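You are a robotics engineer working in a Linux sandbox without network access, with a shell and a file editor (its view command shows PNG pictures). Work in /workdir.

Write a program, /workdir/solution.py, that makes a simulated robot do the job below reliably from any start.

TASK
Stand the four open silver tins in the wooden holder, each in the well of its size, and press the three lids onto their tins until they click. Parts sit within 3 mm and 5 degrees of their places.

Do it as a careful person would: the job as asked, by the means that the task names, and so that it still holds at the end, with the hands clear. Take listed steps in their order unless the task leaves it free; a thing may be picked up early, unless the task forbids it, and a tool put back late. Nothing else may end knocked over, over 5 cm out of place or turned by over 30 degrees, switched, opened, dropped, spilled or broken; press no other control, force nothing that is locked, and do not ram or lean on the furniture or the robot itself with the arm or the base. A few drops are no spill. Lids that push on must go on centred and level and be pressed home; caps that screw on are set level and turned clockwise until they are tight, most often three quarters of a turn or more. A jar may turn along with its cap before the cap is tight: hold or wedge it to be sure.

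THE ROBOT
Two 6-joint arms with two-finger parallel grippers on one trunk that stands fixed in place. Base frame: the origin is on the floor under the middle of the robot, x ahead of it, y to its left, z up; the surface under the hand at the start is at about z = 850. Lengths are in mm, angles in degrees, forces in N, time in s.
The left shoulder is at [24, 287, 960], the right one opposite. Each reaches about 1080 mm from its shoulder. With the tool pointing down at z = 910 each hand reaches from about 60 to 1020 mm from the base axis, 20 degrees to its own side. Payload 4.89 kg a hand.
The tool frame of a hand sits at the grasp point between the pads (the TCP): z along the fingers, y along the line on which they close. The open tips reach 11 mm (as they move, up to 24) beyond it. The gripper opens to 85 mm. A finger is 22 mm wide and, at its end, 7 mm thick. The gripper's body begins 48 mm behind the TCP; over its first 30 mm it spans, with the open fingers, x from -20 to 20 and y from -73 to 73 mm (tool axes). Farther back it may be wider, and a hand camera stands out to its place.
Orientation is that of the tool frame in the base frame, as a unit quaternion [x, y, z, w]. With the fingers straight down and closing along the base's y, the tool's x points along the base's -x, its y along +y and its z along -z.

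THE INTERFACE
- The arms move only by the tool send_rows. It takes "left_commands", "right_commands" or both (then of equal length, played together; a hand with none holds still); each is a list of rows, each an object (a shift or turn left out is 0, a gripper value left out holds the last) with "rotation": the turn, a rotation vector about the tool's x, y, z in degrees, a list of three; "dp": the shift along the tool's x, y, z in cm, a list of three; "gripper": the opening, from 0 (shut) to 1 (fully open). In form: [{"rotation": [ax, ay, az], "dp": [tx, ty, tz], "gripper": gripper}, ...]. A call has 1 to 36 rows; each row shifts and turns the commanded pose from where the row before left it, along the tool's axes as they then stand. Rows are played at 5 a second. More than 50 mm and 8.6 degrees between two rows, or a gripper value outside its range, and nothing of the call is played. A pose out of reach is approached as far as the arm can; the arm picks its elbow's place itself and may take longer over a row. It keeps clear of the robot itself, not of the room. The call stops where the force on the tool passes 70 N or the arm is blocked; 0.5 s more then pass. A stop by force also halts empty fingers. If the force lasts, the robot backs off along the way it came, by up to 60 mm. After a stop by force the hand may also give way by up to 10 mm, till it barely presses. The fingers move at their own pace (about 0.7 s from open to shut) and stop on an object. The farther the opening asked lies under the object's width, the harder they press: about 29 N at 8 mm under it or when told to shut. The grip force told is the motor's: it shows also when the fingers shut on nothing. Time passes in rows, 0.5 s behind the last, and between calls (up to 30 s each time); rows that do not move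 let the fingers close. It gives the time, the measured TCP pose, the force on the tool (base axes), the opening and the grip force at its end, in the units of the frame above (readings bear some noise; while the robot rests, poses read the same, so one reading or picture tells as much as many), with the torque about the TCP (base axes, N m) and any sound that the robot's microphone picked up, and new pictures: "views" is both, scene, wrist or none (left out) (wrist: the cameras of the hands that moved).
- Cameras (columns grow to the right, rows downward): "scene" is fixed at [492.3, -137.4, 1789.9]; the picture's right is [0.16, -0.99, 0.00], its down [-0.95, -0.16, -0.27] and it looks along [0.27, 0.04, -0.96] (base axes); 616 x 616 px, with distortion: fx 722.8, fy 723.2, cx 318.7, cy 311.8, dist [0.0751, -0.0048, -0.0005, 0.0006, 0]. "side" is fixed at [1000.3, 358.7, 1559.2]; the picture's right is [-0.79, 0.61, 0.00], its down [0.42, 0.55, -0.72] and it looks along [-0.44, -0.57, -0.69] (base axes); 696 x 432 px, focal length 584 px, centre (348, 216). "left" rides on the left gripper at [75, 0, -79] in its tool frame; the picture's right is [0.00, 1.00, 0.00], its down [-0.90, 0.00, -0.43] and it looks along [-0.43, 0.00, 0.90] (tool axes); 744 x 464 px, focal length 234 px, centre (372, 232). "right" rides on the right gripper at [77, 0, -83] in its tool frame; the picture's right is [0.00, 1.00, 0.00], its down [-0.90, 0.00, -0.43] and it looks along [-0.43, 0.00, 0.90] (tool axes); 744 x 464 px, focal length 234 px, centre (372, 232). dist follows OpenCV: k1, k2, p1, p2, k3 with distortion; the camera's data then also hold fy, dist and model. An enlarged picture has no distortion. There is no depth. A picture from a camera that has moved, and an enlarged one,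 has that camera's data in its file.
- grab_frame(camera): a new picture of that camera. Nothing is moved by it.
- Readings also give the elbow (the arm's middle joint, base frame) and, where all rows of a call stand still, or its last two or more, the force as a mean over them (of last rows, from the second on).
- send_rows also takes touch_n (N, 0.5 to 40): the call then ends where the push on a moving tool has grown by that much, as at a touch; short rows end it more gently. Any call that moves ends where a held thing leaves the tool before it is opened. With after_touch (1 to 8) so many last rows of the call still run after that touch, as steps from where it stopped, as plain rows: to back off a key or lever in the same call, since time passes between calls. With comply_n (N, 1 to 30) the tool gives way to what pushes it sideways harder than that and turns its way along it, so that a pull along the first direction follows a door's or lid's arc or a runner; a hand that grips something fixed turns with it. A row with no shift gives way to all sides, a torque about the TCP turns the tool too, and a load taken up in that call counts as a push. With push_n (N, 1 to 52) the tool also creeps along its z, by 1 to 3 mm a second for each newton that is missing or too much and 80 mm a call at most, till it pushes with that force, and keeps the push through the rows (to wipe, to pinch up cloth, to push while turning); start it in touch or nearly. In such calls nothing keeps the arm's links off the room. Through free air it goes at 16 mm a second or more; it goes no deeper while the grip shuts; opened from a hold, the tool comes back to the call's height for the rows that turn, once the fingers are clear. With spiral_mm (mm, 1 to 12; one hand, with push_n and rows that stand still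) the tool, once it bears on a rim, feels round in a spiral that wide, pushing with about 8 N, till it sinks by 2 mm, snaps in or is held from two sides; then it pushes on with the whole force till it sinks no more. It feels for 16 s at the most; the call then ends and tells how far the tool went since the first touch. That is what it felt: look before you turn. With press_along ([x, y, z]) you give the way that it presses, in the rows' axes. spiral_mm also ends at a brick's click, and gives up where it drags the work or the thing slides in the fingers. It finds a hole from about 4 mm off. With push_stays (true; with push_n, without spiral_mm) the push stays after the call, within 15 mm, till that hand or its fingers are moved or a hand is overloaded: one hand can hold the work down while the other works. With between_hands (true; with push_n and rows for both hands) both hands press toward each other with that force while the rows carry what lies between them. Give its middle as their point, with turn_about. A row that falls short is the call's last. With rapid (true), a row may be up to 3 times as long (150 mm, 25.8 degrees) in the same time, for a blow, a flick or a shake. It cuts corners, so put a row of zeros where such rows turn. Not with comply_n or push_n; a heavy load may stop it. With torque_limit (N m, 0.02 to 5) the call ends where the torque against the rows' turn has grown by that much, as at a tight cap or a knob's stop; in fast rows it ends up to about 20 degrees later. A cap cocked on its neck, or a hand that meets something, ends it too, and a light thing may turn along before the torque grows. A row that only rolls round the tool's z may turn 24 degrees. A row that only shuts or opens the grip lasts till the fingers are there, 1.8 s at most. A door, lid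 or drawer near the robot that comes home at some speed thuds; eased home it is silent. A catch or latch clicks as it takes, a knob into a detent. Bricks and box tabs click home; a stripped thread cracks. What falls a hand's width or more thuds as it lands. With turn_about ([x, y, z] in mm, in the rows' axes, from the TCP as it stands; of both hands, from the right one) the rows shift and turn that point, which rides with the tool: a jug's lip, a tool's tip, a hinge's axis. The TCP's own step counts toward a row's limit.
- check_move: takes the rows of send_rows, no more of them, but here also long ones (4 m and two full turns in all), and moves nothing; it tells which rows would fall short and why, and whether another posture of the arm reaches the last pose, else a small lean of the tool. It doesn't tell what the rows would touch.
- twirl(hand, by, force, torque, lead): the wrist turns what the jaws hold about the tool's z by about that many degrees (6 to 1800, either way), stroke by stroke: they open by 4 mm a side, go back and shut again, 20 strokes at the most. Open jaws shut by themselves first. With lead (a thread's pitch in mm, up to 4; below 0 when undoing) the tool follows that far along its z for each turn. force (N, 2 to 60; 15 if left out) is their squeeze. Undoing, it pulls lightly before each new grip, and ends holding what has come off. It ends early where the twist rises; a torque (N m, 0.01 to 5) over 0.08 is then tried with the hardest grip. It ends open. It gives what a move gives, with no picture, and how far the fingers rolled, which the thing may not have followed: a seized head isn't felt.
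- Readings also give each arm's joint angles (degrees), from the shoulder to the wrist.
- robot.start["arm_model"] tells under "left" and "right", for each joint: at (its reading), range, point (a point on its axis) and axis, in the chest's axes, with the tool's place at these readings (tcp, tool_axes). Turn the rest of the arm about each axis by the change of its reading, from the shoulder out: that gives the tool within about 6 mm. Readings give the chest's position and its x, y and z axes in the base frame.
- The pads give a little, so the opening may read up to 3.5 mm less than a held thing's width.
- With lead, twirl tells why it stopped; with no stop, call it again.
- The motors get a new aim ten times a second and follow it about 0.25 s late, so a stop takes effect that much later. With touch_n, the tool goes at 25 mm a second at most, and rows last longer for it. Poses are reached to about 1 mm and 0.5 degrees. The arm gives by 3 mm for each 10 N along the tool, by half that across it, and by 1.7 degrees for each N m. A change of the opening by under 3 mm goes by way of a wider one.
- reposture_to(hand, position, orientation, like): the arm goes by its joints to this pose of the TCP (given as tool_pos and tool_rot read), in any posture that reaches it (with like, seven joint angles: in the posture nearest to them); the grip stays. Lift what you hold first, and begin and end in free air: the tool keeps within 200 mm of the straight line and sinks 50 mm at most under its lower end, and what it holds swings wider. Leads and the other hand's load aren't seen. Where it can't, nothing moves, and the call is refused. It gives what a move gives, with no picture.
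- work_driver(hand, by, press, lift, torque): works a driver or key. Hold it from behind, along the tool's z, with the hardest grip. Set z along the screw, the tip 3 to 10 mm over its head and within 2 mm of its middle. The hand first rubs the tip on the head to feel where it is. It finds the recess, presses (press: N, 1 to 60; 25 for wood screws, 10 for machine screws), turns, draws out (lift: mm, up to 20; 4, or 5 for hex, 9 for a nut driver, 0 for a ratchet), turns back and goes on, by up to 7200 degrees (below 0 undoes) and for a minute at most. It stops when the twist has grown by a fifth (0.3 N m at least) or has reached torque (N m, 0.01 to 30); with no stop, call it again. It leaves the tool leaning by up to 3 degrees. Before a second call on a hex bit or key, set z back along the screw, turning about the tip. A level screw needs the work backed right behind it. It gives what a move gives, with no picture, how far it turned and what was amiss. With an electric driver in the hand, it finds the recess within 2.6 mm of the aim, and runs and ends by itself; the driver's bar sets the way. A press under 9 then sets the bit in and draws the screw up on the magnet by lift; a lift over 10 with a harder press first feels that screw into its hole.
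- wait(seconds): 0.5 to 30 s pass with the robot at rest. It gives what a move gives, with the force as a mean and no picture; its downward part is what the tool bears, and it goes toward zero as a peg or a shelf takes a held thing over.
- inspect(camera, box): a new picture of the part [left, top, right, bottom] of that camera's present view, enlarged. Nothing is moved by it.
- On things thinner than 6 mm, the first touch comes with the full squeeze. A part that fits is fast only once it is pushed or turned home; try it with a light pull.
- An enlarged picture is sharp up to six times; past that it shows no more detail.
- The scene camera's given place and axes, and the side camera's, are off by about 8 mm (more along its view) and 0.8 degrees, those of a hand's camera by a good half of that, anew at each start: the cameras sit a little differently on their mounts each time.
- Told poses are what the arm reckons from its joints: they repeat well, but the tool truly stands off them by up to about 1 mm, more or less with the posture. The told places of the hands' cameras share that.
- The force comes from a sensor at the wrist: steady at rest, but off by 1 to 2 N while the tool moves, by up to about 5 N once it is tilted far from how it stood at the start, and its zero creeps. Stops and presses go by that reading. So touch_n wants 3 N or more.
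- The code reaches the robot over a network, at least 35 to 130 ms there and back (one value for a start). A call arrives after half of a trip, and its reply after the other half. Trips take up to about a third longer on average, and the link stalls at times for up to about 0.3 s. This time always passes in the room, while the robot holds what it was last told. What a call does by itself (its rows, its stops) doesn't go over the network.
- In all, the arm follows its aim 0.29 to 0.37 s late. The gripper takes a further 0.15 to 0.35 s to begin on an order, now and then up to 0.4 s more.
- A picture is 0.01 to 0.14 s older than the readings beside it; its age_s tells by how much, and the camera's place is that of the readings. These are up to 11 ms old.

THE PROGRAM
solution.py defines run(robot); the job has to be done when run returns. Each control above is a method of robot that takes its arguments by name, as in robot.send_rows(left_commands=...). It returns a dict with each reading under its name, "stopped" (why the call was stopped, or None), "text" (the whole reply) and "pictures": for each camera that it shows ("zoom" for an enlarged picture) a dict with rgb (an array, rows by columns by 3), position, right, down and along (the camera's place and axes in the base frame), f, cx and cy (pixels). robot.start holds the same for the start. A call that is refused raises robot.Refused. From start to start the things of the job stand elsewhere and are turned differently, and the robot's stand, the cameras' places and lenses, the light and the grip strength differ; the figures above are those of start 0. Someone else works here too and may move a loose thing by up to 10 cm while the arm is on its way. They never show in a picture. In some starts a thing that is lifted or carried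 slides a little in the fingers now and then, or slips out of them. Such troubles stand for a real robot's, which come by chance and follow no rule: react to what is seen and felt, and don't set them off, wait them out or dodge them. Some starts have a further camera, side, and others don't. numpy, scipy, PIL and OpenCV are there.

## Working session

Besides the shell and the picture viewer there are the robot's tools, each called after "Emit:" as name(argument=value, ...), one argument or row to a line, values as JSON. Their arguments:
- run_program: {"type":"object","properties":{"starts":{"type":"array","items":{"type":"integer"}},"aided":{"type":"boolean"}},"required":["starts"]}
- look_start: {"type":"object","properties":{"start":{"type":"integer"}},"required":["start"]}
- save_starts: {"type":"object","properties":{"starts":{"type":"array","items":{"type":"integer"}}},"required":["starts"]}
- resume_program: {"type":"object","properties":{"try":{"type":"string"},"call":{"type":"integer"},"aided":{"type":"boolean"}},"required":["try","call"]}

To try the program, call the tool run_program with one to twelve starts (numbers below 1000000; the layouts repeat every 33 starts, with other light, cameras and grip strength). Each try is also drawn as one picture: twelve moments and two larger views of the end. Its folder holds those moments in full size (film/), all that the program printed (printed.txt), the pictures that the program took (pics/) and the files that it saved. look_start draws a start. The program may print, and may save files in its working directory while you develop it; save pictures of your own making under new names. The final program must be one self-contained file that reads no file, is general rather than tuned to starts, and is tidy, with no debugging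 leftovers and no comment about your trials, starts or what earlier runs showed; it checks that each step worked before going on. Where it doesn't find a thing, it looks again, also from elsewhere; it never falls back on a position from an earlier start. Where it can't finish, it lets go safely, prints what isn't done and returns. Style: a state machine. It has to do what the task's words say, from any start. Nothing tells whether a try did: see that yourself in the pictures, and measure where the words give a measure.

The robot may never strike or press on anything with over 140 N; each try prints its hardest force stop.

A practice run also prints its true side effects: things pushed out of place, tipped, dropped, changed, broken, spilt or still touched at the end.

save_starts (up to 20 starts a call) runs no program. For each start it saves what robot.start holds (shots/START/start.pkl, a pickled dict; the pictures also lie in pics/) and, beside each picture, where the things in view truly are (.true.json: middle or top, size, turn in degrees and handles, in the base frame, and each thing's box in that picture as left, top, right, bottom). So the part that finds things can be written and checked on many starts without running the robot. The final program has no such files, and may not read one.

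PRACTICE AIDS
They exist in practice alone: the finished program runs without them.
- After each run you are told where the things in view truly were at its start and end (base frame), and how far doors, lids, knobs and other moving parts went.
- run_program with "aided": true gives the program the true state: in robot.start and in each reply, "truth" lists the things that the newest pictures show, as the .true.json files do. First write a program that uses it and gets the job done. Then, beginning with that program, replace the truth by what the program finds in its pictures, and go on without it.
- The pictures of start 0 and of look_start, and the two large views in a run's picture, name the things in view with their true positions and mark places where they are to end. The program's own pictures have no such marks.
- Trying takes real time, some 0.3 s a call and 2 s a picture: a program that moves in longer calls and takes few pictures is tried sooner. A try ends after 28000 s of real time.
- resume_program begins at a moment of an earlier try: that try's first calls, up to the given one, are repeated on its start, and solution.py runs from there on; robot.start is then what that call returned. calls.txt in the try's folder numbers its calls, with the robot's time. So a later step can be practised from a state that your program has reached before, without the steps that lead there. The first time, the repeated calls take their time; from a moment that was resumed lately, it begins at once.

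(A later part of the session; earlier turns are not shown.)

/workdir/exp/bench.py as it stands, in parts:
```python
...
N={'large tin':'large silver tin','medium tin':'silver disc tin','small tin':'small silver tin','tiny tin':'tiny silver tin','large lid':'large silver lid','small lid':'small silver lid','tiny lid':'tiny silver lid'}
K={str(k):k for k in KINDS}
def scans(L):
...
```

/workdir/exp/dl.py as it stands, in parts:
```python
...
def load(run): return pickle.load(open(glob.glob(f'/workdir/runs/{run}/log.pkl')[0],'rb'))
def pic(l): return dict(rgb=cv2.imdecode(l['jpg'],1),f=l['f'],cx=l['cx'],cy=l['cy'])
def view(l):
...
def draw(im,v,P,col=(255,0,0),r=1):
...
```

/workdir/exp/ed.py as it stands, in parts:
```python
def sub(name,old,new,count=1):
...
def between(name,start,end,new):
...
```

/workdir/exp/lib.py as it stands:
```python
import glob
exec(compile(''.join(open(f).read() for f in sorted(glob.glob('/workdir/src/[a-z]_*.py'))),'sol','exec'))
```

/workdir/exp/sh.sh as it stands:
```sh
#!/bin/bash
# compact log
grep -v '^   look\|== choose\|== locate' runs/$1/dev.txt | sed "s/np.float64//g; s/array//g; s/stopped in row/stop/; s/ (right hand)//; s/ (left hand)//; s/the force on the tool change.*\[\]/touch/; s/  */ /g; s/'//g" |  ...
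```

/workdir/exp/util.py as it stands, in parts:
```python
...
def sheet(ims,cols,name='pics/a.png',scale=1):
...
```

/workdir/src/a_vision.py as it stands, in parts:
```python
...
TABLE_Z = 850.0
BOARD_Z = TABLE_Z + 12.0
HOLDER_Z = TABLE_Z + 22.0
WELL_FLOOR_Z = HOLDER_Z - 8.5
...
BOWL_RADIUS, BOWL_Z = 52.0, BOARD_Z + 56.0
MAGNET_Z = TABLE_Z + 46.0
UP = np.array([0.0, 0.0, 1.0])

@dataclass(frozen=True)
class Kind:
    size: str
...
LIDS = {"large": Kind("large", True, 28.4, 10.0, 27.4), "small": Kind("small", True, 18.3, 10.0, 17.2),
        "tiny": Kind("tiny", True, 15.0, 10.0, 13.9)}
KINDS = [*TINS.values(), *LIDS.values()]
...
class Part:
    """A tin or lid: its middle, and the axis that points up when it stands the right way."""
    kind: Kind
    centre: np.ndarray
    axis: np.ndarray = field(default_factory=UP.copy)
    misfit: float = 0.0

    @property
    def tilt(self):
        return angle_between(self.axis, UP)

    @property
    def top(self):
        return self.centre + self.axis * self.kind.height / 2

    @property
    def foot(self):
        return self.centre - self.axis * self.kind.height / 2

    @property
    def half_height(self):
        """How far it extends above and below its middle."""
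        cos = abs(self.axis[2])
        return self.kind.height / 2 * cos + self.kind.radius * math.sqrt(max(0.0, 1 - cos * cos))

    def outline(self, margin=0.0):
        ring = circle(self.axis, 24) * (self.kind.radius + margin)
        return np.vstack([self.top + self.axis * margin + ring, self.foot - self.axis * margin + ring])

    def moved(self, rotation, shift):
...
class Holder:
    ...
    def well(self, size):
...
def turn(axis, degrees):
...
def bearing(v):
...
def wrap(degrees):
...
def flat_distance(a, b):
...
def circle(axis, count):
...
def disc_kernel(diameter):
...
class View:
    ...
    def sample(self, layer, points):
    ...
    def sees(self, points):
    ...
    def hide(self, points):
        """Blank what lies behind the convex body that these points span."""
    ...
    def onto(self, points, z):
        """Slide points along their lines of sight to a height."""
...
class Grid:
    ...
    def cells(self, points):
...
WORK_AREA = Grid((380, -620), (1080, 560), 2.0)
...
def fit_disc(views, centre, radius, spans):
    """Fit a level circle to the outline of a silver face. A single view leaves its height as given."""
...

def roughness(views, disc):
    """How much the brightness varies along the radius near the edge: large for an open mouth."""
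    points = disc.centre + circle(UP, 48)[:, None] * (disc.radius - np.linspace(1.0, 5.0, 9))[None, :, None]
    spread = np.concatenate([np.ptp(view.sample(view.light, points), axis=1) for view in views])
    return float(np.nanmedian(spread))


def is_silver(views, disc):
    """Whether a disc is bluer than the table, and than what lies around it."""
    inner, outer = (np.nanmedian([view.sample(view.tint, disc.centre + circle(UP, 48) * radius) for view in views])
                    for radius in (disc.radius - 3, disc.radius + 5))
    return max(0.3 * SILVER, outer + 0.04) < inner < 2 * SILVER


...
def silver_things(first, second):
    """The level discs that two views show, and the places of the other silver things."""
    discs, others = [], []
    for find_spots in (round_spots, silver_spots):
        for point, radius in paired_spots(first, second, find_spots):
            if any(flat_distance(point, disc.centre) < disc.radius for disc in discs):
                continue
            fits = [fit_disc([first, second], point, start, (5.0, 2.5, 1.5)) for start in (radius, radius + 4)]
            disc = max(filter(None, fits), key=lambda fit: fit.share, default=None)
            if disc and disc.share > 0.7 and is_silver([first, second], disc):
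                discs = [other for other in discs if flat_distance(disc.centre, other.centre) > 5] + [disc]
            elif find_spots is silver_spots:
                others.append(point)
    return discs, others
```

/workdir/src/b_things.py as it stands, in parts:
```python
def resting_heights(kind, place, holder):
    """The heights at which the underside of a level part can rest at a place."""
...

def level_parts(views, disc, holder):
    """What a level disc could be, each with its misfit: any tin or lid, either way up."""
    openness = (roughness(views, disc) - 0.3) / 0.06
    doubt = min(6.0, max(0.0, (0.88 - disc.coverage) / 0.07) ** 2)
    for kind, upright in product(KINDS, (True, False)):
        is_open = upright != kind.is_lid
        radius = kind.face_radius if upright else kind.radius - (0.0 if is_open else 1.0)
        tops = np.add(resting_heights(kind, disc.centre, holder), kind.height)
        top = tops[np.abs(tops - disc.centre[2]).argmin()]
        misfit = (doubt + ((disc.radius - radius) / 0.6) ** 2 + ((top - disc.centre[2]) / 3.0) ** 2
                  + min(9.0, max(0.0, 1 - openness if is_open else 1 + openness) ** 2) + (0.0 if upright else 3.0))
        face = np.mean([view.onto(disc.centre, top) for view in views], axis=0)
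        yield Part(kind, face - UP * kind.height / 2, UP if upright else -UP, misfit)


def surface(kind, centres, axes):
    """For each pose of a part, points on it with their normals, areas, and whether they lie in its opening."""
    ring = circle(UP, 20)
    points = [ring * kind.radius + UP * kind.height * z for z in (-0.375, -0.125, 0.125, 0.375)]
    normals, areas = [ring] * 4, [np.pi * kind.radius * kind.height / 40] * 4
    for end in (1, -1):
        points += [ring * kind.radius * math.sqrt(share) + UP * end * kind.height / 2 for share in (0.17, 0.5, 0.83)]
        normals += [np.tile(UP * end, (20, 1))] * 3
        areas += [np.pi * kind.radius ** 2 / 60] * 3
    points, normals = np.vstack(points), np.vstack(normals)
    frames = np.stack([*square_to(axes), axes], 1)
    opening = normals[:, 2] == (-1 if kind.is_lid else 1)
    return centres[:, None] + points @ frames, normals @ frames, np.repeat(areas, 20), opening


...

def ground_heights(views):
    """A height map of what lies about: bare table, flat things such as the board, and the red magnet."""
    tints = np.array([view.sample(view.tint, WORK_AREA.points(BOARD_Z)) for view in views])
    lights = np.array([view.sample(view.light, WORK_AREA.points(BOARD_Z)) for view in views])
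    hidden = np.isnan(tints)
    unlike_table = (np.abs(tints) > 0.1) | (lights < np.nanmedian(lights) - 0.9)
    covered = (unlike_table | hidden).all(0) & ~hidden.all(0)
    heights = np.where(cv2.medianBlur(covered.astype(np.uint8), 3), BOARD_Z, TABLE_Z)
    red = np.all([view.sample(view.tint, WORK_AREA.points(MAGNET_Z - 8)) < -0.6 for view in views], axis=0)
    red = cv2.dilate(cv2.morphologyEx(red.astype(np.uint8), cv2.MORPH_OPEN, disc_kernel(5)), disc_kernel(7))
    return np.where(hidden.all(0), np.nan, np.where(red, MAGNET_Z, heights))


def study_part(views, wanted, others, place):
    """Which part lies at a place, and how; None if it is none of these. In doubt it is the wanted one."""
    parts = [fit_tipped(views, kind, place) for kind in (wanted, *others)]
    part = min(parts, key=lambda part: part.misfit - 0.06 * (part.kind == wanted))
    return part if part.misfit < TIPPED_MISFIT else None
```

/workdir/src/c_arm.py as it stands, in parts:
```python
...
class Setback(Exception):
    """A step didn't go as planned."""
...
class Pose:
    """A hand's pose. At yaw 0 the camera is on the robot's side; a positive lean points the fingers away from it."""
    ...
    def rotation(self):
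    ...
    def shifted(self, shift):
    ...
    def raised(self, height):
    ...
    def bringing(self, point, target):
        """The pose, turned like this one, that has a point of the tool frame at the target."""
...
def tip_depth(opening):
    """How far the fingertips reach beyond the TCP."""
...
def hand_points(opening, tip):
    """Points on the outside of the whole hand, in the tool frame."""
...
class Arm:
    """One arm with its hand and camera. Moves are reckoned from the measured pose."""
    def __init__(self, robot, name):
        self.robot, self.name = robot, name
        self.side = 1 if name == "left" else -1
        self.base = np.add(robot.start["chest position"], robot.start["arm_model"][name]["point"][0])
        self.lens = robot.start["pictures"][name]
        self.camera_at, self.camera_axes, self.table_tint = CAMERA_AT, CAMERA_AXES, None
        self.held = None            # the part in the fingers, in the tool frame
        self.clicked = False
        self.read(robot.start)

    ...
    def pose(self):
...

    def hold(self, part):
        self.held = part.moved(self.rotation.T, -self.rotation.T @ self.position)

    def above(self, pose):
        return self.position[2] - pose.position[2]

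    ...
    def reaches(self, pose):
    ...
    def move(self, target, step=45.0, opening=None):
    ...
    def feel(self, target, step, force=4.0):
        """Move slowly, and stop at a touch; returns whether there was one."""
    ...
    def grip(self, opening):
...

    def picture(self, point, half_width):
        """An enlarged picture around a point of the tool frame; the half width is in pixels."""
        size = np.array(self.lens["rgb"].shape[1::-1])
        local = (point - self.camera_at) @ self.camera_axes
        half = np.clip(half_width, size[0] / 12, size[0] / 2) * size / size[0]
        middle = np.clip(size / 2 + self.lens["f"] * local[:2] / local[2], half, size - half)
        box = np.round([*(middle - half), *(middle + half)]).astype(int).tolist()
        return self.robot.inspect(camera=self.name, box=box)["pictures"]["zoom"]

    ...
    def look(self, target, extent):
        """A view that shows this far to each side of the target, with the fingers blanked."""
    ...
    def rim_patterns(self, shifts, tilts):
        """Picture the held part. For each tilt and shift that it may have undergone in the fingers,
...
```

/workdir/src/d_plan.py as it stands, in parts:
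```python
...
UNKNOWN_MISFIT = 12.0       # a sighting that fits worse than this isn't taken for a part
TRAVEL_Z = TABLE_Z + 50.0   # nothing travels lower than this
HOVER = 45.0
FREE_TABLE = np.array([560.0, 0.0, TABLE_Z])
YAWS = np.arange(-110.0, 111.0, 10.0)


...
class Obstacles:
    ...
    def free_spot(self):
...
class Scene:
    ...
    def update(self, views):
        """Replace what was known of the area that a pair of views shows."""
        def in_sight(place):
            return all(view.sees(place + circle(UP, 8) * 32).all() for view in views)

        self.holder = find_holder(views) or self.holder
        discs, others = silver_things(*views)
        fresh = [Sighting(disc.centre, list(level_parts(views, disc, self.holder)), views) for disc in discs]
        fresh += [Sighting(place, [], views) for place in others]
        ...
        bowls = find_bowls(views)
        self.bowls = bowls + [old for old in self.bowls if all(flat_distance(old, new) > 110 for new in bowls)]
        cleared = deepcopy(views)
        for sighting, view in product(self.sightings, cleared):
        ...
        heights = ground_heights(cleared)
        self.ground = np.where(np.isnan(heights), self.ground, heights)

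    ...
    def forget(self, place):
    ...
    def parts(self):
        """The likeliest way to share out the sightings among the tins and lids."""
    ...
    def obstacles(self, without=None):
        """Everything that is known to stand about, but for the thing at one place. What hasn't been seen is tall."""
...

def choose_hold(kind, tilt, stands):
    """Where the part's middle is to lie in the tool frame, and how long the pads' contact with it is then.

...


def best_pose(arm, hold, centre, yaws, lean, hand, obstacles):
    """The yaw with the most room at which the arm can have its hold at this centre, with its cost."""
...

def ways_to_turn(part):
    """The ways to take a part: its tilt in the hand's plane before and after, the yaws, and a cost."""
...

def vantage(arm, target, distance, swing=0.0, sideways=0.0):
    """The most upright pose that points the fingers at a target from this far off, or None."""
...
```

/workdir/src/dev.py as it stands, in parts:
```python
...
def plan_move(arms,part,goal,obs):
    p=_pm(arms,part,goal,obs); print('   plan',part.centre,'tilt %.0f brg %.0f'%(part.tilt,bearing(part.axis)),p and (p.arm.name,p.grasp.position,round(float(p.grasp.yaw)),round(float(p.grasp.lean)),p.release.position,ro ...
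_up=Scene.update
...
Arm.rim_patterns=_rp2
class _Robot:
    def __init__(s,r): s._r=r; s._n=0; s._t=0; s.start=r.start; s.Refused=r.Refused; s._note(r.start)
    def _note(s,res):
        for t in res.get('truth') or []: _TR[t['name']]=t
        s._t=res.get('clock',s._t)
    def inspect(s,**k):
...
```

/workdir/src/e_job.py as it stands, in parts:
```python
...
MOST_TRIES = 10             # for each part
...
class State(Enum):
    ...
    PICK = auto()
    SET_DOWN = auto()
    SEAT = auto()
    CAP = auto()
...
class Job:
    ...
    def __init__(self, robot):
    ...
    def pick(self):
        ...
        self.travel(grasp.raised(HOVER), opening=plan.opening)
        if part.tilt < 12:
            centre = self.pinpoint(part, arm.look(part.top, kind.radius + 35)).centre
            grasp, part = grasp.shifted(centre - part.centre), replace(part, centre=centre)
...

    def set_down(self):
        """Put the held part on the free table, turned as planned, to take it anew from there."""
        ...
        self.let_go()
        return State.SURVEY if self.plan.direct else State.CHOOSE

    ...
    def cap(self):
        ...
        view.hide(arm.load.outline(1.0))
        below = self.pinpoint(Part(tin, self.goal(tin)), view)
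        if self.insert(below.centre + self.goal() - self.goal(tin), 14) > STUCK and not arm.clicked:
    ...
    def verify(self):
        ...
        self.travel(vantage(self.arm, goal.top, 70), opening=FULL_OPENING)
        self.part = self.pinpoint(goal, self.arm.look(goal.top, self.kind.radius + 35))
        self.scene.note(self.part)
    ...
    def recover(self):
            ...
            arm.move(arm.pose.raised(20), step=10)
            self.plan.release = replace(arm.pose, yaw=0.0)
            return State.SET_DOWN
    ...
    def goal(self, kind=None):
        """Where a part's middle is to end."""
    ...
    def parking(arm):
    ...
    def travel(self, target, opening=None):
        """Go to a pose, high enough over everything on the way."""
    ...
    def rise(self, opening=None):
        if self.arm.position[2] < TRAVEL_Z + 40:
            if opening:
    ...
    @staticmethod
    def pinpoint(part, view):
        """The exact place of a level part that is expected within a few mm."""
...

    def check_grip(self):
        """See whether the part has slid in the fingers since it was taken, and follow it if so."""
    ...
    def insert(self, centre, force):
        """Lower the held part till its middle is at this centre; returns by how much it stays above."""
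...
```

```bash
cd /workdir && python3 exp/dl.py 013_start12 76 78 79 80 81 83
```

```text
(no output)
```

View /workdir/pics/a.png

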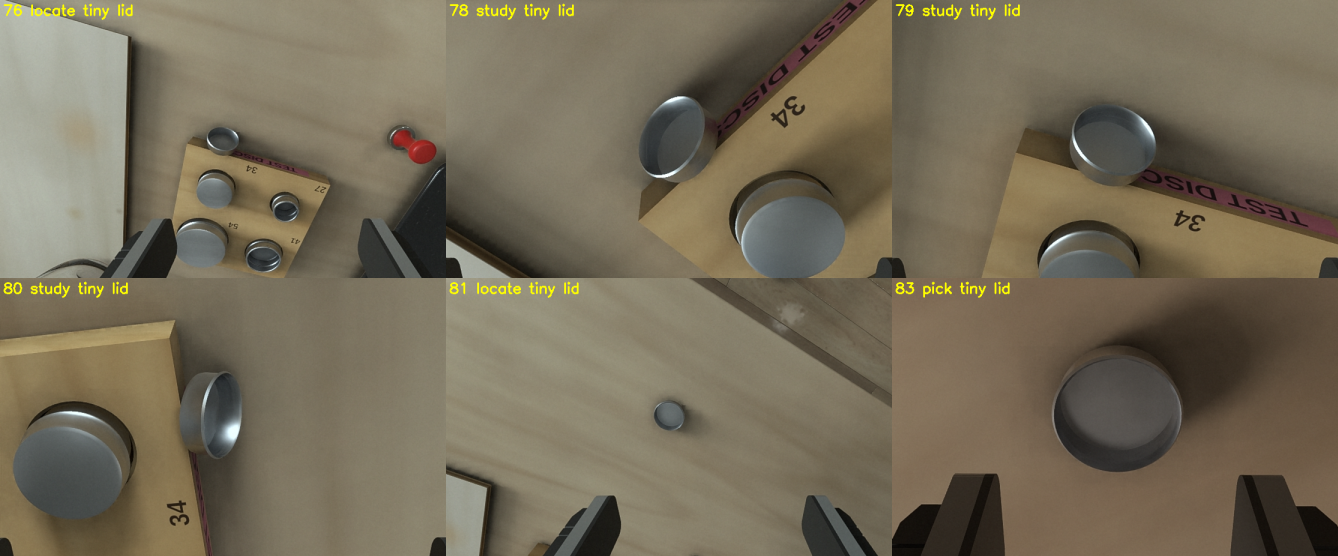

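```bash
cd /workdir && cat > exp/t16.py <<'E'
import sys; sys.path.insert(0,'exp')
import warnings; warnings.filterwarnings('ignore')
from dl import *
from bench import scans,N,K
from multiprocessing import Pool
cv2.setNumThreads(1)
def feats(V,c,r):
    pts=c+circle(UP,48)[:,None]*(r-np.linspace(1.0,5.0,9))[None,:,None]
    a=np.nanmedian(np.concatenate([np.ptp(v.sample(v.light,pts),axis=1) for v in V]))
    pts=c+circle(UP,48)[:,None]*(r-np.arange(1.0,9.1,.5))[None,:,None]
    P=np.concatenate([v.sample(v.light,pts) for v in V]); P=P[np.isfinite(P).all(1)]
    if not len(P): return [np.nan]*4
    d=np.diff(P,axis=1); 
    x=np.linspace(-1,1,P.shape[1]); B=np.stack([x**0,x,x**2],1); res=P-(B@np.linalg.lstsq(B,P.T,rcond=None)[0]).T
    return [a,np.median(np.ptp(res,axis=1)),np.percentile(np.ptp(res,axis=1),75),np.median(np.ptp(d,axis=1))]
def one(r):
    L=load(r); out=[]; S=set(scans(L))
    for i,l in enumerate(L):
        if not(i in S or l['state'] in('pick','verify') and not l['held']): continue
        if i in S and l['state']!='locate' and i>8 and r!='013_start12': continue
        V=[view(L[j]) for j in ([i,i+1] if i in S else [i])]; T=L[i+len(V)-1]['truth']
        for k,n in N.items():
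            if n not in T: continue
            t=T[n]; kind=K[k]; tilt=t['tilt']
            if 4<tilt<176: continue
            c=np.array([*t['centre'][:2],t['centre'][2]+kind.height/2])
            if not kind.is_lid and kind.size in LIDS and N[kind.size+' lid'] in T and flat_distance(T[N[kind.size+' lid']]['centre'],c)<8: continue
            near=flat_distance(c,l['target'])<15 and l['state'] in('locate','pick','verify')
            if not near and (i not in S or not all(v.sees(c+circle(UP,8)*(kind.radius+6)).all() for v in V)): continue
            if not near and i>8 and tilt<90: continue
            d=fit_disc(V,c,kind.face_radius,(5,2.5,1.5))
            if d and d.share>.7: out.append((r,i,k,tilt>90,('one' if len(V)==1 else 'near') if near else 'far',d.radius-kind.face_radius,*feats(V,d.centre,d.radius)))
    return out
if __name__=='__main__':
    R=sum(Pool().map(one,[p[5:] for p in sorted(glob.glob('runs/010_*')+glob.glob('runs/013_*'))],1),[]); pickle.dump(R,open('/tmp/t16.pkl','wb'))
    for m in('far','near','one'):
        for nm,f in(('lid up',lambda x:'lid' in x[2] and not x[3]),('lid down',lambda x:'lid' in x[2] and x[3]),('tin',lambda x:'tin' in x[2] and not x[3])):
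            a=np.array([x[5:] for x in R if x[4]==m and f(x)])
            if len(a): print(m,nm,len(a),*[np.nanpercentile(a[:,j],[0,5,50,95,100]).round(2) for j in range(5)])
E
time python3 exp/t16.py
```

```text
far lid up 141 [-0.47 -0.33  0.06  0.34  0.58] [0.03 0.04 0.11 0.25 0.34] [0.01 0.02 0.04 0.09 0.13] [0.03 0.05 0.1  0.15 0.18] [0.01 0.02 0.04 0.09 0.12]
far lid down 8 [0.22 0.22 0.23 0.38 0.43] [0.3  0.3  0.31 0.33 0.33] [0.1  0.11 0.13 0.13 0.13] [0.16 0.16 0.18 0.19 0.19] [0.11 0.11 0.12 0.12 0.12]
far tin 226 [-1.   -0.34 -0.03  0.32  0.58] [0.05 0.09 0.5  0.97 1.41] [0.02 0.03 0.16 0.34 0.5 ] [0.04 0.1  0.25 0.52 0.75] [0.02 0.03 0.17 0.34 0.52]
near lid up 84 [-0.28 -0.14  0.06  0.27  0.32] [0.05 0.06 0.08 0.11 0.13] [0.02 0.02 0.04 0.05 0.05] [0.04 0.04 0.07 0.11 0.11] [0.02 0.03 0.04 0.05 0.05]
near lid down 8 [0.42 0.42 0.49 0.57 0.6 ] [0.14 0.18 0.31 0.33 0.33] [0.07 0.1  0.16 0.18 0.18] [0.13 0.16 0.22 0.24 0.25] [0.08 0.1  0.14 0.15 0.16]
near tin 165 [-0.41 -0.32 -0.15  0.08  0.2 ] [0.06 0.08 0.56 0.72 0.86] [0.02 0.03 0.26 0.34 0.37] [0.04 0.06 0.36 0.43 0.47] [0.02 0.04 0.26 0.33 0.4 ]
one lid up 146 [-0.57 -0.38 -0.2  -0.1  -0.03] [0.03 0.04 0.06 0.1  0.14] [0.01 0.02 0.03 0.04 0.06] [0.02 0.03 0.05 0.09 0.11] [0.02 0.02 0.04 0.06 0.08]
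one lid down 8 [0.69 0.7  0.72 0.75 0.75] [0.16 0.16 0.18 0.2  0.21] [0.15 0.16 0.18 0.18 0.18] [0.2  0.2  0.22 0.23 0.23] [0.16 0.17 0.18 0.19 0.19]
one tin 260 [-0.82 -0.58 -0.27 -0.1  -0.04] [0.06 0.07 0.64 0.95 1.44] [0.02 0.03 0.49 0.65 0.98] [0.03 0.06 0.61 0.81 1.19] [0.03 0.04 0.51 0.69 0.89]
real	0m23.508s
user	0m41.913s
sys	0m1.676s
```

```bash
cd /workdir && exp/sh.sh 013_start42 | grep -A1 "pick large tin" | grep plan;  cat > exp/t17.py <<'E'
import sys; sys.path.insert(0,'exp')
from dl import *
class R: start=pickle.load(open('shots/42/start.pkl','rb'))
arms=[Arm(R,'right'),Arm(R,'left')]; print([a.base for a in arms])
kind=LIDS['large']; goal=np.array([911.5,9,883.5]); 
for lean in range(8,26,2):
    hold,c=choose_hold(kind,-lean,[(lean,5),(lean,goal[2]-HOLDER_Z)])
    print(lean,hold,round(c,1),[[int(y) for y in YAWS if a.reaches(Pose(goal,y,lean).bringing(hold,goal).raised(h))] for a in arms for h in (0,45)])
E
python3 exp/t17.py; python3 - <<'E'
import pickle,glob,numpy as np
for s in range(0,80,4):
    st=pickle.load(open(f'/workdir/shots/{s}/start.pkl','rb')); print(np.round(st['chest position']),end=' ')
E
```

```text
 plan [ 899. -245.5 874. ] tilt 0 brg 0 (right, ([ 901.2, -245.5, 895.4]), 0, 16, ([913.2, 8.7, 896.9]), 20, 16, True, 8.6)
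[array([  59.9, -419.8,  959.9]), array([ 59.9, 420.2, 959.9])]
8 [ 4.    0.   17.84] 5.0 [[], [], [], []]
10 [ 6.    0.   17.84] 5.0 [[], [], [], []]
12 [ 6.    0.   17.84] 5.0 [[], [], [], []]
14 [ 7.    0.   17.84] 5.0 [[], [], [-50, -40, -30, -20, -10, 0], []]
16 [ 8.    0.   17.84] 4.9 [[0, 10, 20, 30, 40, 50], [], [-60, -50, -40, -30, -20, -10, 0, 10], [-50, -40, -30, -20, -10]]
18 [ 8.    0.   17.84] 4.9 [[-10, 0, 10, 20, 30, 40, 50, 60], [10, 20, 30, 40, 50], [-70, -60, -50, -40, -30, -20, -10, 0, 10, 20], [-60, -50, -40, -30, -20, -10, 0, 10]]
20 [ 8.    0.   17.84] 5.0 [[-10, 0, 10, 20, 30, 40, 50, 60, 70], [0, 10, 20, 30, 40, 50, 60], [-70, -60, -50, -40, -30, -20, -10, 0, 10, 20], [-60, -50, -40, -30, -20, -10, 0, 10]]
22 [ 8.    0.   17.84] 5.0 [[-20, -10, 0, 10, 20, 30, 40, 50, 60, 70], [-10, 0, 10, 20, 30, 40, 50, 60], [-80, -70, -60, -50, -40, -30, -20, -10, 0, 10, 20, 30], [-70, -60, -50, -40, -30, -20, -10, 0, 10, 20]]
24 [ 7.    0.   18.34] 4.5 [[-20, -10, 0, 10, 20, 30, 40, 50, 60, 70, 80], [-20, -10, 0, 10, 20, 30, 40, 50, 60, 70], [-80, -70, -60, -50, -40, -30, -20, -10, 0, 10, 20, 30], [-70, -60, -50, -40, -30, -20, -10, 0, 10, 20]]
[  0.   0. 960.] [ -0.   0. 960.] [  0.   0. 960.] [ -0.  -0. 960.] [ -0.   0. 960.] [  0.  -0. 960.] [ -0.  -0. 960.] [ -0.  -0. 960.] [ -0.   0. 960.] [ -0.   0. 960.] [  0.   0. 960.] [ -0.   0. 960.] [ -0.  -0. 960.] [ -0.   0. 960.] [ -0.   0. 960.] [  0.  -0. 960.] [ -0.  -0. 960.] [  0.   0. 960.] [  0.  -0. 960.] [ -0.   0. 960.] 
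```

```bash
cd /workdir && cat > exp/t18.py <<'E'
import sys; sys.path.insert(0,'exp')
import warnings; warnings.filterwarnings('ignore')
from dl import *
from bench import scans
class R: start=pickle.load(open('shots/42/start.pkl','rb'))
arms=[Arm(R,'right'),Arm(R,'left')]
L=load(sys.argv[1]); S=Scene()
for i in scans(L):
    if i<int(sys.argv[2]): S.update([view(L[i]),view(L[i+1])])
kind=LIDS['large']; goal=S.holder.well('large')*[1,1,0]+[0,0,883.5]; print(goal)
part=S.parts()[kind]; O=S.obstacles(without=part.centre); hand=hand_points(2*kind.radius+10,tip_depth(2*kind.radius))
for lean in range(12,26,2):
    hold,c=choose_hold(kind,-lean,[(lean,5),(lean,goal[2]-HOLDER_Z)])
    print(lean,[(round(c,1),p and p.yaw) for a in arms for c,p in (best_pose(a,hold,part.centre,YAWS,lean,hand,O),best_pose(a,hold,goal,YAWS,lean,hand,O))])
h=((O.heights-845)*4).clip(0,255).astype(np.uint8)[::-1,::-1]; cv2.imwrite('pics/a.png',cv2.resize(cv2.applyColorMap(h,cv2.COLORMAP_TURBO),None,fx=2,fy=2,interpolation=0))
E
python3 exp/t18.py 013_start42 70; grep "holder" runs/013_start42/dev.txt | tail -3
```

```text
[909.03   8.76 883.5 ]
12 [(np.float64(0.2), np.float64(40.0)), (inf, None), (np.float64(0.8), np.float64(-70.0)), (inf, None)]
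14 [(np.float64(0.2), np.float64(40.0)), (inf, None), (np.float64(0.8), np.float64(-70.0)), (inf, None)]
16 [(np.float64(0.2), np.float64(40.0)), (np.float64(10.6), np.float64(30.0)), (np.float64(0.8), np.float64(-70.0)), (np.float64(13.1), np.float64(-50.0))]
18 [(np.float64(0.2), np.float64(40.0)), (np.float64(5.6), np.float64(50.0)), (np.float64(0.8), np.float64(-70.0)), (np.float64(6.6), np.float64(-60.0))]
20 [(np.float64(0.2), np.float64(40.0)), (np.float64(5.6), np.float64(50.0)), (np.float64(0.8), np.float64(-70.0)), (np.float64(6.1), np.float64(-70.0))]
22 [(np.float64(0.2), np.float64(40.0)), (np.float64(5.5), np.float64(50.0)), (np.float64(0.8), np.float64(-70.0)), (np.float64(6.0), np.float64(-70.0))]
24 [(np.float64(0.0), np.float64(30.0)), (np.float64(5.5), np.float64(50.0)), (np.float64(0.7), np.float64(30.0)), (np.float64(6.0), np.float64(-80.0))]
   holder (array([875. ,  44.9, 872. ]), np.float64(0.01))
   holder (array([874.3,  46.2, 872. ]), np.float64(0.05))
   holder (array([874.5,  46.2, 872. ]), np.float64(-0.07))
```

View /workdir/pics/a.png

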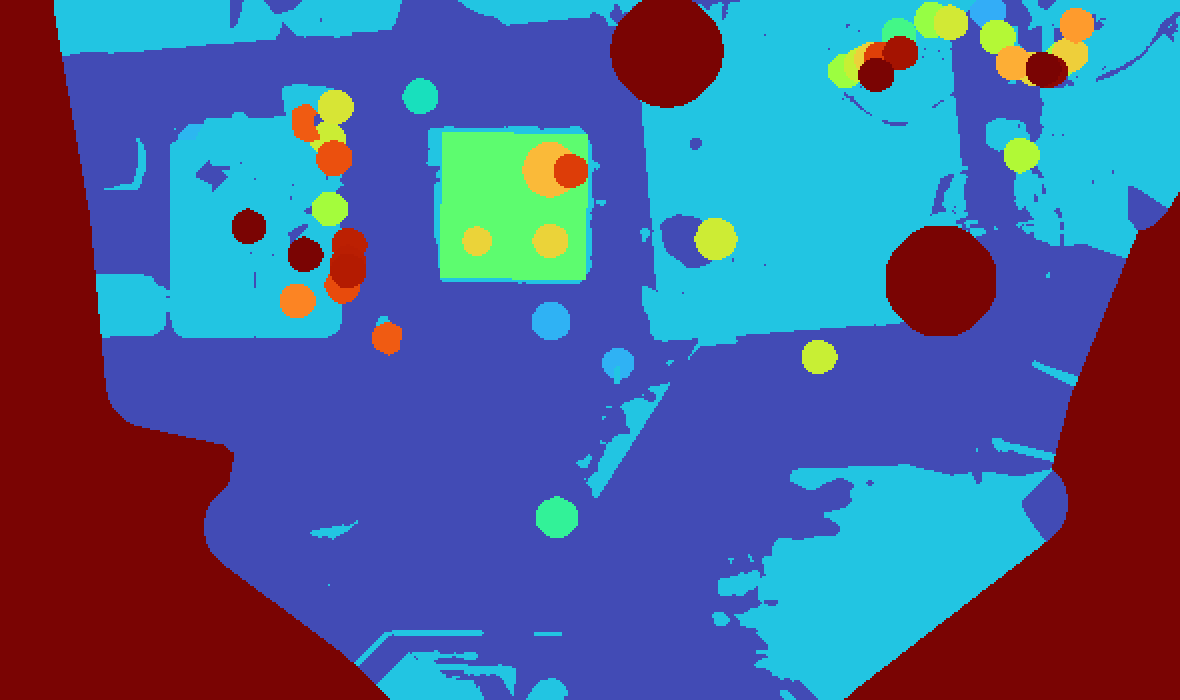

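```bash
cd /workdir && cat > exp/t19.py <<'E'
import sys; sys.path.insert(0,'exp')
import warnings; warnings.filterwarnings('ignore')
from dl import *
from bench import scans
from multiprocessing import Pool
cv2.setNumThreads(1)
def one(r):
    L=load(r); S=Scene(); out=[]
    for i in list(scans(L))[:3]: S.update([view(L[i]),view(L[i+1])])
    T=L[-1]['truth']; O=S.obstacles(); m=np.array(T['pick-up magnet']['centre']); b=np.array(T['glass bowl']['centre']) if 'glass bowl' in T else m
    ring=np.vstack([m+circle(UP,12)*9,m])
    red=min(np.nanmin(v.sample(v.tint,m+[0,0,18]+circle(UP,12)*4)) for v in (view(L[4]),view(L[5])))
    return r[4:],O.heights[WORK_AREA.cells(ring)].min().round(),round(red,2),round(min(flat_distance(b,x) for x in S.bowls)) if S.bowls else None,len(S.bowls),len(S.sightings)
if __name__=='__main__':
    for x in Pool().map(one,[p[5:] for p in sorted(glob.glob('runs/010_*')+glob.glob('runs/013_*'))],1): print(*x,end=' | ')
    print(load('013_start42')[-1]['truth']['pick-up magnet'])
E
python3 exp/t19.py
```

```text
start1 896.0 -1.0 360 1 19 | start10 896.0 -0.94 361 1 28 | start11 896.0 -0.97 3 2 37 | start14 850.0 -0.97 360 1 22 | start15 896.0 -0.82 360 1 13 | start2 896.0 nan 1 2 30 | start3 850.0 nan 3 2 23 | start4 896.0 -1.02 360 1 17 | start5 896.0 -0.93 361 1 23 | start6 896.0 -0.97 361 1 29 | start7 896.0 nan 1 2 34 | start8 896.0 -1.0 2 2 24 | start12 896.0 -0.92 362 1 18 | start16 896.0 -1.04 361 1 13 | start18 850.0 nan 1 2 25 | start19 896.0 -1.11 2 2 19 | start20 896.0 -1.05 361 1 23 | start21 896.0 -1.05 359 1 16 | start23 896.0 -0.95 361 1 23 | start24 896.0 -0.74 1 1 22 | start42 896.0 -0.99 361 1 28 | start46 896.0 -1.14 359 1 16 | start50 896.0 -1.04 1 2 20 | start8 896.0 -1.01 2 2 21 | {'name': 'pick-up magnet', 'centre': [740.0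, 170.0, 872.0], 'size': [25.0, 25.0, 45.0], 'yaw': -90.0, 'tilt': 0, 'foot_top_z': [850.0, 895.0]}
```

```bash
cd /workdir && for r in runs/010_* runs/013_*; do echo -n "${r:5} "; grep "scene" $r/dev.txt | sed -n '1p;3p;4p' | sed 's/.*bowls//; s/\.0//g' | tr -d '\n '; echo; done; python3 - <<'E'
import sys; sys.path.insert(0,'exp')
from dl import *
L=load('010_start14'); ims=[]
for i in (4,5):
    v=view(L[i]); ims.append(draw(pic(L[i])['rgb'].copy(),v,np.array(L[-1]['truth']['pick-up magnet']['centre'])+circle(UP,30)*25,(0,255,0)))
sheet(ims,2,scale=.8); print(L[-1]['truth']['pick-up magnet'])
E
```

```text
010_start1 [[798,-334]][[798,-334]][[796,-334]]
010_start10 [[798,-386]][[798,-386]][[798,-386]]
010_start11 [[748,-386],[978,-110]][[748,-386],[978,-110]][[748,-384],[978,-110]]
010_start14 [[730,-274]][[730,-274]][[730,-274]]
010_start15 [[800,-436]][[800,-436]][[800,-434]]
010_start2 [[678,-328],[906,-50]][[906,-48],[678,-328]][[680,-330],[906,-48]]
010_start3 [[914,-8],[666,-266]][[918,-10],[666,-266]][[666,-268],[918,-10]]
010_start4 [[782,-326]][[782,-326]][[784,-326]]
010_start5 [[798,-386]][[798,-386]][[800,-384]]
010_start6 [[798,-386]][[798,-386]][[800,-384]]
010_start7 [[934,-108],[698,-386]][[930,-110],[698,-386]][[698,-384],[930,-110]]
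010_start8 [[704,-328],[950,-66]][[704,-328],[950,-66]][[704,-328],[950,-66]]
013_start12 [[778,-426]][[778,-426]][[778,-426]]
013_start16 [[732,-286]][[732,-286]][[732,-286]]
013_start18 [[696,-234],[932,40]][[932,40],[696,-234]][[700,-234],[932,40]]
013_start19 [[734,-232]][[980,30],[734,-232]][[736,-232],[980,30]]
013_start20 [[782,-332]][[782,-332]][[784,-332]]
013_start21 [[744,-264]][[744,-264]][[744,-266]]
013_start23 [[748,-336]][[748,-336]][[748,-336]]
013_start24 [[932,-160]][[932,-160]][[698,-434],[932,-160]]
013_start42 [[796,-384]][[796,-384]][[798,-384]]
013_start46 [[796,-282]][[796,-282]][[798,-282]]
013_start50 [[748,-234]][[982,40],[748,-234]][[746,-234],[982,40]]
013_start8 [[704,-330],[950,-66]][[704,-330],[950,-66]][[706,-328],[950,-66]]
{'name': 'pick-up magnet', 'centre': [690.0, 270.0, 872.0], 'size': [25.0, 25.0, 45.0], 'yaw': -90.0, 'tilt': 0, 'foot_top_z': [850.0, 895.0]}
```

View /workdir/pics/a.png

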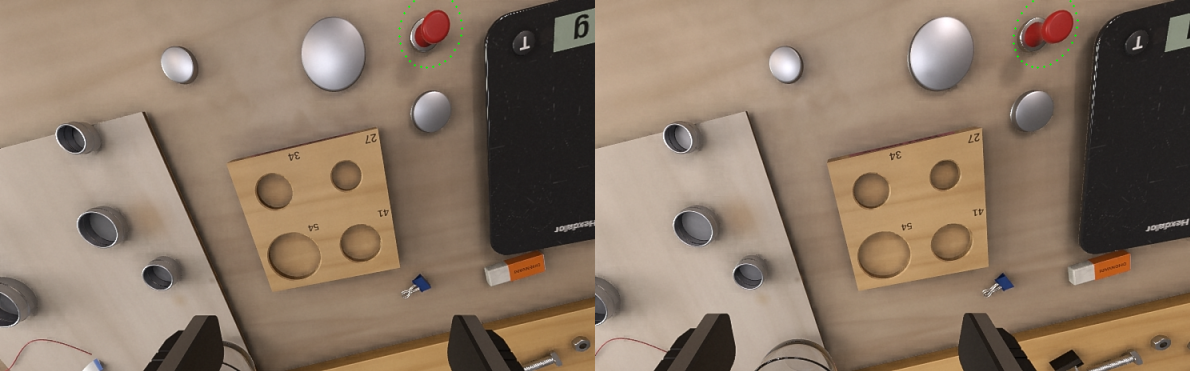

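```bash
cd /workdir && cat > /tmp/e.py <<'E'
import sys; sys.path.insert(0,'exp')
from ed import *
# ---- vision
between('a_vision.py','def roughness','def is_silver','''def openness(views, disc):
    """Above 1 for an open mouth, whose wall and floor make a step in the shading; below -1 for a smooth face."""
    insets = np.arange(1.0, 9.1, 0.5)
    points = disc.centre + circle(UP, 48)[:, None] * (disc.radius - insets)[None, :, None]
    profiles = np.concatenate([view.sample(view.light, points) for view in views])
    smooth = np.vander(insets, 3)
    steps = np.ptp(profiles - profiles @ smooth @ np.linalg.pinv(smooth), axis=1)
    return math.log(np.nanmedian(steps) / 0.085) / 0.25


''')
sub('a_vision.py','flat_distance(point, disc.centre) < disc.radius for','flat_distance(point, disc.centre) < disc.radius + 6 for')
sub('a_vision.py','''    @property
    def half_height(self):''','''    @property
    def is_level(self):
        return not 12 < self.tilt < 168

    @property
    def opens_upward(self):
        return (self.axis[2] > 0) != self.kind.is_lid

    @property
    def face_radius(self):
        """Of the disc that it shows from above when it is level."""
        return self.kind.face_radius if self.axis[2] > 0 else self.kind.radius - (0.4 if self.kind.is_lid else 1.0)

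    @property
    def half_height(self):''')
between('b_things.py','def level_parts','def surface','''def level_parts(views, disc, holder):
    """What a level disc could be, each with its misfit: any tin or lid, either way up."""
    mouth = openness(views, disc)
    doubt = min(6.0, max(0.0, (0.88 - disc.coverage) / 0.07) ** 2)
    for kind, way_up in product(KINDS, (1, -1)):
        tops = np.add(resting_heights(kind, disc.centre, holder), kind.height)
        top = tops[np.abs(tops - disc.centre[2]).argmin()]
        face = np.mean([view.onto(disc.centre, top) for view in views], axis=0)
        part = Part(kind, face - UP * kind.height / 2, UP * way_up)
        part.misfit = (doubt + ((disc.radius - part.face_radius) / 0.6) ** 2 + ((top - disc.centre[2]) / 3.0) ** 2
                       + np.clip(1 - mouth if part.opens_upward else 1 + mouth, 0, 3) ** 2 + 2.0 * (way_up < 0))
        yield part


def pinpoint(part, view):
    """A level part that is expected within a few mm, as a near view shows it; None if it isn't there."""
    face = part.centre + UP * part.kind.height / 2
    disc = fit_disc([view], face, part.face_radius, (5.0, 2.0, 1.0))
    if not disc or disc.share < 0.5 or abs(disc.radius - part.face_radius) > 1.0:
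        return None
    is_other_way_up = openness([view], disc) * (1 if part.opens_upward else -1) < -1.5
    return replace(part, centre=part.centre + disc.centre - face, axis=-part.axis if is_other_way_up else part.axis)


''')
between('b_things.py','def ground_heights','def study_part','''def ground_heights(views, bodies):
    """A height map of what lies about besides these bodies: bare table, flat things such as the board,
    and the red magnet. It is NaN where no view shows it."""
    def wherever_seen(tests, samples):
        return ((tests | np.isnan(samples)).all(0) & ~np.isnan(samples).all(0)).astype(np.uint8)

    tints = np.array([view.sample(view.tint, WORK_AREA.points(MAGNET_Z - 8)) for view in views])
    red = cv2.dilate(cv2.morphologyEx(wherever_seen(tints < -0.6, tints), cv2.MORPH_OPEN, disc_kernel(5)), disc_kernel(7))
    views = deepcopy(views)
    for body, view in product(bodies, views):
        view.hide(body.outline(4.0))
    tints = np.array([view.sample(view.tint, WORK_AREA.points(BOARD_Z)) for view in views])
    lights = np.array([view.sample(view.light, WORK_AREA.points(BOARD_Z)) for view in views])
    covered = cv2.medianBlur(wherever_seen((np.abs(tints) > 0.1) | (lights < np.nanmedian(lights) - 0.9), tints), 3)
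    return np.select([red > 0, np.isnan(tints).all(0), covered > 0], [MAGNET_Z, np.nan, BOARD_Z], TABLE_Z)


''')
between('d_plan.py','        cleared = deepcopy','        self.ground = np.where','''        heights = ground_heights(views, [self.body(sighting) for sighting in self.sightings])
''')
sub('d_plan.py','TRAVEL_Z = TABLE_Z + 50.0   # nothing','TRAVEL_Z = BOWL_Z + 8.0     # nothing')
sub('d_plan.py','''FREE_TABLE = np.array([560.0, 0.0, TABLE_Z])
''','''FREE_TABLE = np.array([560.0, 0.0, TABLE_Z])
HANDOVER = FREE_TABLE + UP * 330
''')
between('d_plan.py','@dataclass\nclass Plan','def choose_hold','''class Route(Enum):
    TO_GOAL = auto()
    TO_TABLE = auto()       # turned on the way, or brought where it is easier to take
    TO_OTHER_HAND = auto()  # turned over in the air


@dataclass
class Plan:
    """How to take a part, where to bring it, and how to let go of it."""
    arm: Arm
    grasp: Pose
    release: Pose
    opening: float
    route: Route
    cost: float


''')
between('d_plan.py','def ways_to_turn','def vantage','''def ways_to_move(part, is_on_free_table):
    """The ways to move a part: the route, its tilt in the hand's plane before and after, the hand's leans
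    and yaws when taking it, and a cost."""
    if part.is_level:
        tilt, slight = (0.0 if part.axis[2] > 0 else 180.0), np.arange(0, 25, 2)
        yield (Route.TO_OTHER_HAND, tilt, tilt, [-45], YAWS, 0.0) if tilt else (Route.TO_GOAL, tilt, tilt, slight, YAWS, 0.0)
        if not is_on_free_table:
            yield Route.TO_TABLE, tilt, tilt, slight, YAWS, 35.0
        return
    for tilt, yaw in (part.tilt, wrap(bearing(part.axis) + 180)), (-part.tilt, bearing(part.axis)):
        for end, cost in (max(0.0, part.tilt - 90), 0.0), (90.0, 40.0), (180.0, 30.0):
            swing = tilt - math.copysign(end, tilt)
            leans = np.arange(max(-50, swing - 50), min(42, swing + 42) + 1, 6)
            if abs(yaw) <= 125 and not 15 < end < 90:
                yield Route.TO_TABLE, tilt, tilt - swing, leans, [yaw], cost


def plan_move(arms, part, goal, obstacles):
    """The best plan that brings a part to its goal or, failing that, into a better state for that."""
    kind, spot, plans = part.kind, obstacles.free_spot(), []
    opening = 2 * kind.radius + (10 if part.is_level else 16)
    hand = hand_points(opening, tip_depth(2 * kind.radius))
    in_well = abs(part.centre[2] - part.half_height - WELL_FLOOR_Z) < 1
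    above_ground = part.centre[2] - HOLDER_Z if in_well else part.half_height
    for route, tilt, end_tilt, leans, yaws, cost in ways_to_move(part, flat_distance(part.centre, spot) < 70):
        resting, swing = Part(kind, spot, turn([0, 1, 0], end_tilt) @ UP).half_height, tilt - end_tilt
        end, above_end = (goal, goal[2] - HOLDER_Z) if route is Route.TO_GOAL else (spot + UP * resting, resting)
        for lean in leans:
            hold, contact = choose_hold(kind, tilt - lean, [(lean, above_ground), (lean - swing, above_end)])
            leaning = (lean ** 2 + (lean - swing) ** 2) / (60 if part.is_level and lean > 0 else 600)
            for arm in arms if contact > 2.0 else []:
                grasp_cost, grasp = best_pose(arm, hold, part.centre, yaws, lean, hand, obstacles)
                release_cost, release = best_pose(arm, hold, end, YAWS, lean - swing, hand, obstacles)
                total = cost + grasp_cost + release_cost + leaning + max(0, 5 - contact)
                if total < math.inf:
                    plans.append(Plan(arm, grasp, release, opening, route, total))
    return min(plans, key=lambda plan: plan.cost, default=None)


''')
# ---- arm
sub('c_arm.py','''    def picture(self''','''    def take(self, part, grasp):
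        """From above the grasp, feel down to it and shut the fingers on the part."""
        self.move(grasp.raised(2 * part.half_height + 8), step=15)
        self.feel(grasp, step=3)
        if self.above(grasp) > 2.0:
            raise Setback("the fingers met something on the way down")
        self.grip(0)
        if abs(self.width + 0.8 - 2 * part.kind.radius) > 2.0:
            raise Setback(f"the fingers hold something {self.width:.0f} mm wide")
        self.held = part.moved(self.rotation.T, -self.rotation.T @ self.position)
        self.held.centre[1] = 0.0

    def picture(self''')
between('c_arm.py','    def hold(self','    def above(','')
# ---- job
sub('e_job.py','''    SET_DOWN = auto()
''','''    TURN_OVER = auto()
    SET_DOWN = auto()
''')
between('e_job.py','        if part.tilt < 12:\n            centre = self.pin','    def set_down','''        if part.is_level:
            seen = self.find_again(part, arm.look(part.centre + UP * part.half_height, kind.radius + 35))
            if seen.opens_upward != part.opens_upward:
                self.part = seen
                self.tries[kind] += 1
                return State.PICK if self.tries[kind] < MOST_TRIES else State.CHOOSE
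            grasp, part = grasp.shifted(seen.centre - part.centre), seen
        arm.take(part, grasp)
        self.scene.forget(part.centre)
        if plan.route is not Route.TO_GOAL:
            return State.SET_DOWN if plan.route is Route.TO_TABLE else State.TURN_OVER
        self.rim_pattern = arm.rim_patterns([np.zeros(3)], [0.0])[0, 0]
        return State.CAP if kind.is_lid else State.SEAT

    def turn_over(self):
        """Swing the held part upright in the air, where the other hand takes it from above."""
        giver, taker = sorted(self.arms, key=lambda arm: arm is not self.arm)
        aside = Pose(HANDOVER + [60, 200 * giver.side, 0], -30.0 * giver.side, self.plan.grasp.lean)
        grasp = Pose(HANDOVER, aside.yaw + 90 * giver.side).bringing(UP * (tip_depth(giver.width) - 3), HANDOVER)
        self.travel(aside)
        try:
            giver.move(replace(aside, lean=aside.lean + 180).bringing(giver.held.centre, HANDOVER), step=30)
            taker.move(taker.pose.raised(grasp.position[2] + HOVER - taker.position[2]))
            taker.move(grasp.raised(HOVER), opening=giver.width + 16)
            part = pinpoint(giver.load, taker.look(HANDOVER, self.kind.radius + 35)) or giver.load
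            taker.take(part, grasp.shifted(part.centre - HANDOVER))
            giver.grip(giver.width + 12)
            self.arm, self.plan.release = taker, replace(grasp, yaw=0.0)
        finally:
            if not taker.held:
                taker.grip(taker.width + 12)
            taker.move(taker.pose.raised(HOVER), step=15)
            giver.move(aside if giver.held else replace(aside, lean=0.0), step=30)
            idle = taker if self.arm is giver else giver
            idle.move(self.parking(idle))
        return State.SET_DOWN

''')
sub('e_job.py','return State.SURVEY if self.plan.direct else','return State.SURVEY if self.plan.route is Route.TO_GOAL else')
sub('e_job.py','below = self.pinpoint(','below = self.find_again(')
sub('e_job.py','self.part = self.pinpoint(goal','self.part = self.find_again(goal')
between('e_job.py','    def pinpoint(part','    def check_grip','''    def find_again(part, view):
        seen = pinpoint(part, view)
        if not seen:
            raise Setback(f"the {part.kind} isn't where it was expected")
        return seen

''')
sub('e_job.py','self.plan.release = replace(arm.pose, yaw=0.0)','self.plan.release = replace(self.plan.release, yaw=0.0)')
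sub('e_job.py','if self.arm.position[2] < TRAVEL_Z + 40:','if self.arm.position[2] < TRAVEL_Z + 15:')
sub('dev.py','p.direct','p.route.name')
sub('dev.py','''    def __init__(s,r): s._r=r;''','''    def __init__(s,r):
        if 'arm_model' not in r.start or 'right' not in r.start.get('pictures',{}) or 'left' not in r.start['pictures']:
            r.start.update(_START); r.start['pictures']={h:dict(rgb=np.zeros((464,744,3)),f=234.) for h in('left','right')}
        s._r=r;''')
import pickle
st=pickle.load(open('shots/12/start.pkl','rb'))
am={h:{'point':[list(map(float,st['arm_model'][h]['point'][0]))]} for h in('left','right')}
sub('dev.py','class _Robot:','_START='+repr({'arm_model':am,'chest position':[0.,0.,960.]})+'\nclass _Robot:')
print(st['arm_model']['right']['range'],st['pictures']['left']['f'])
E
python3 /tmp/e.py && ./build.sh dev && python3 exp/bench.py '010_*' '013_*' | grep -v dr,dz; python3 exp/t19.py | cut -c1-900
```

```text
[[-170.0, 170.0], [-95.0, 112.0], [0.0, 0.0], [2.0, 164.0], [-66.0, 273.0], [-170.0, 170.0], [-175.0, 175.0]] 234.1
1520 solution.py
others/scan 3.2422360248447206
all Counter({'ok': 854, 'odd': 9, 'wrong': 8, 'false': 4, 'none': 3}) near Counter({'ok': 185, 'odd': 1})
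013_start12 {'odd': 5, 'wrong': 2} of 39 [(32, 'small tin', 'odd')]
013_start42 {'odd': 1, 'wrong': 2, 'none': 3} of 35 []
('010_start1', 2, '[ 950. -400.  854.]', 'false') [ 0.    0.    0.    0.74 10.7 ] ('tiny lid', 180.0)
('010_start10', 4, 'small lid', 'wrong') [373.93   0.23  -1.32   1.     2.92] ('small lid', 180.0)
('010_start4', 2, '[ 950. -398.  856.]', 'false') [0.   0.   0.   0.75 9.7 ] ('tiny lid', 180.0)
('010_start6', 4, 'small lid', 'wrong') [369.75   0.34  -0.4    0.97   2.47] ('small lid', 180.0)
('010_start6', 4, 'tiny lid', 'wrong') [401.91   0.31   0.59   0.98   2.66] ('tiny lid', 180.0)
('013_start12', 4, 'small lid', 'wrong') [394.15   0.31  -0.04   1.     2.43] ('small lid', 180.0)
('013_start12', 4, 'tiny lid', 'wrong') [431.49   0.41   0.35   1.     2.24] ('tiny lid', 180.0)
('013_start16', 2, '[ 949. -349.  857.]', 'false') [0.   0.   0.   0.71 9.22] ('tiny lid', 180.0)
('013_start21', 4, 'tiny lid', 'wrong') [361.99   0.18   0.85   0.99   2.94] ('tiny lid', 180.0)
('013_start23', 8, '[ 901. -400.  856.]', 'false') [ 0.    0.    0.    0.7  11.35] ('tiny lid', 180.0)
('013_start42', 8, 'small tin', 'wrong') [253.48  -1.93  -0.24   0.72  10.33] ('tiny tin', 0.0)
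('013_start42', 37, 'small tin', 'wrong') [262.53  -1.83  -0.71   0.7   12.  ] ('tiny tin', 0.0)
start1 896.0 -1.0 360 1 19 | start10 896.0 -0.94 361 1 28 | start11 896.0 -0.97 3 2 37 | start14 850.0 -0.97 360 1 22 | start15 896.0 -0.82 360 1 13 | start2 896.0 nan 1 2 30 | start3 850.0 nan 3 2 23 | start4 896.0 -1.02 360 1 17 | start5 896.0 -0.93 361 1 23 | start6 896.0 -0.97 361 1 29 | start7 896.0 nan 1 2 34 | start8 896.0 -1.0 2 2 24 | start12 896.0 -0.92 362 1 18 | start16 896.0 -1.04 361 1 13 | start18 850.0 nan 1 2 25 | start19 896.0 -1.11 2 2 19 | start20 896.0 -1.05 361 1 22 | start21 896.0 -1.05 359 1 16 | start23 896.0 -0.95 361 1 23 | start24 896.0 -0.74 1 1 22 | start42 896.0 -0.99 361 1 28 | start46 896.0 -1.14 359 1 16 | start50 896.0 -1.04 1 2 20 | start8 896.0 -1.01 2 2 21 | {'name': 'pick-up magnet', 'centre': [740.0, 170.0, 872.0], 'size': [25.0, 25.0, 45.0], 'yaw': -90.0, 'tilt': 0, 'foot_top_z': [850.0, 895.0]}
```

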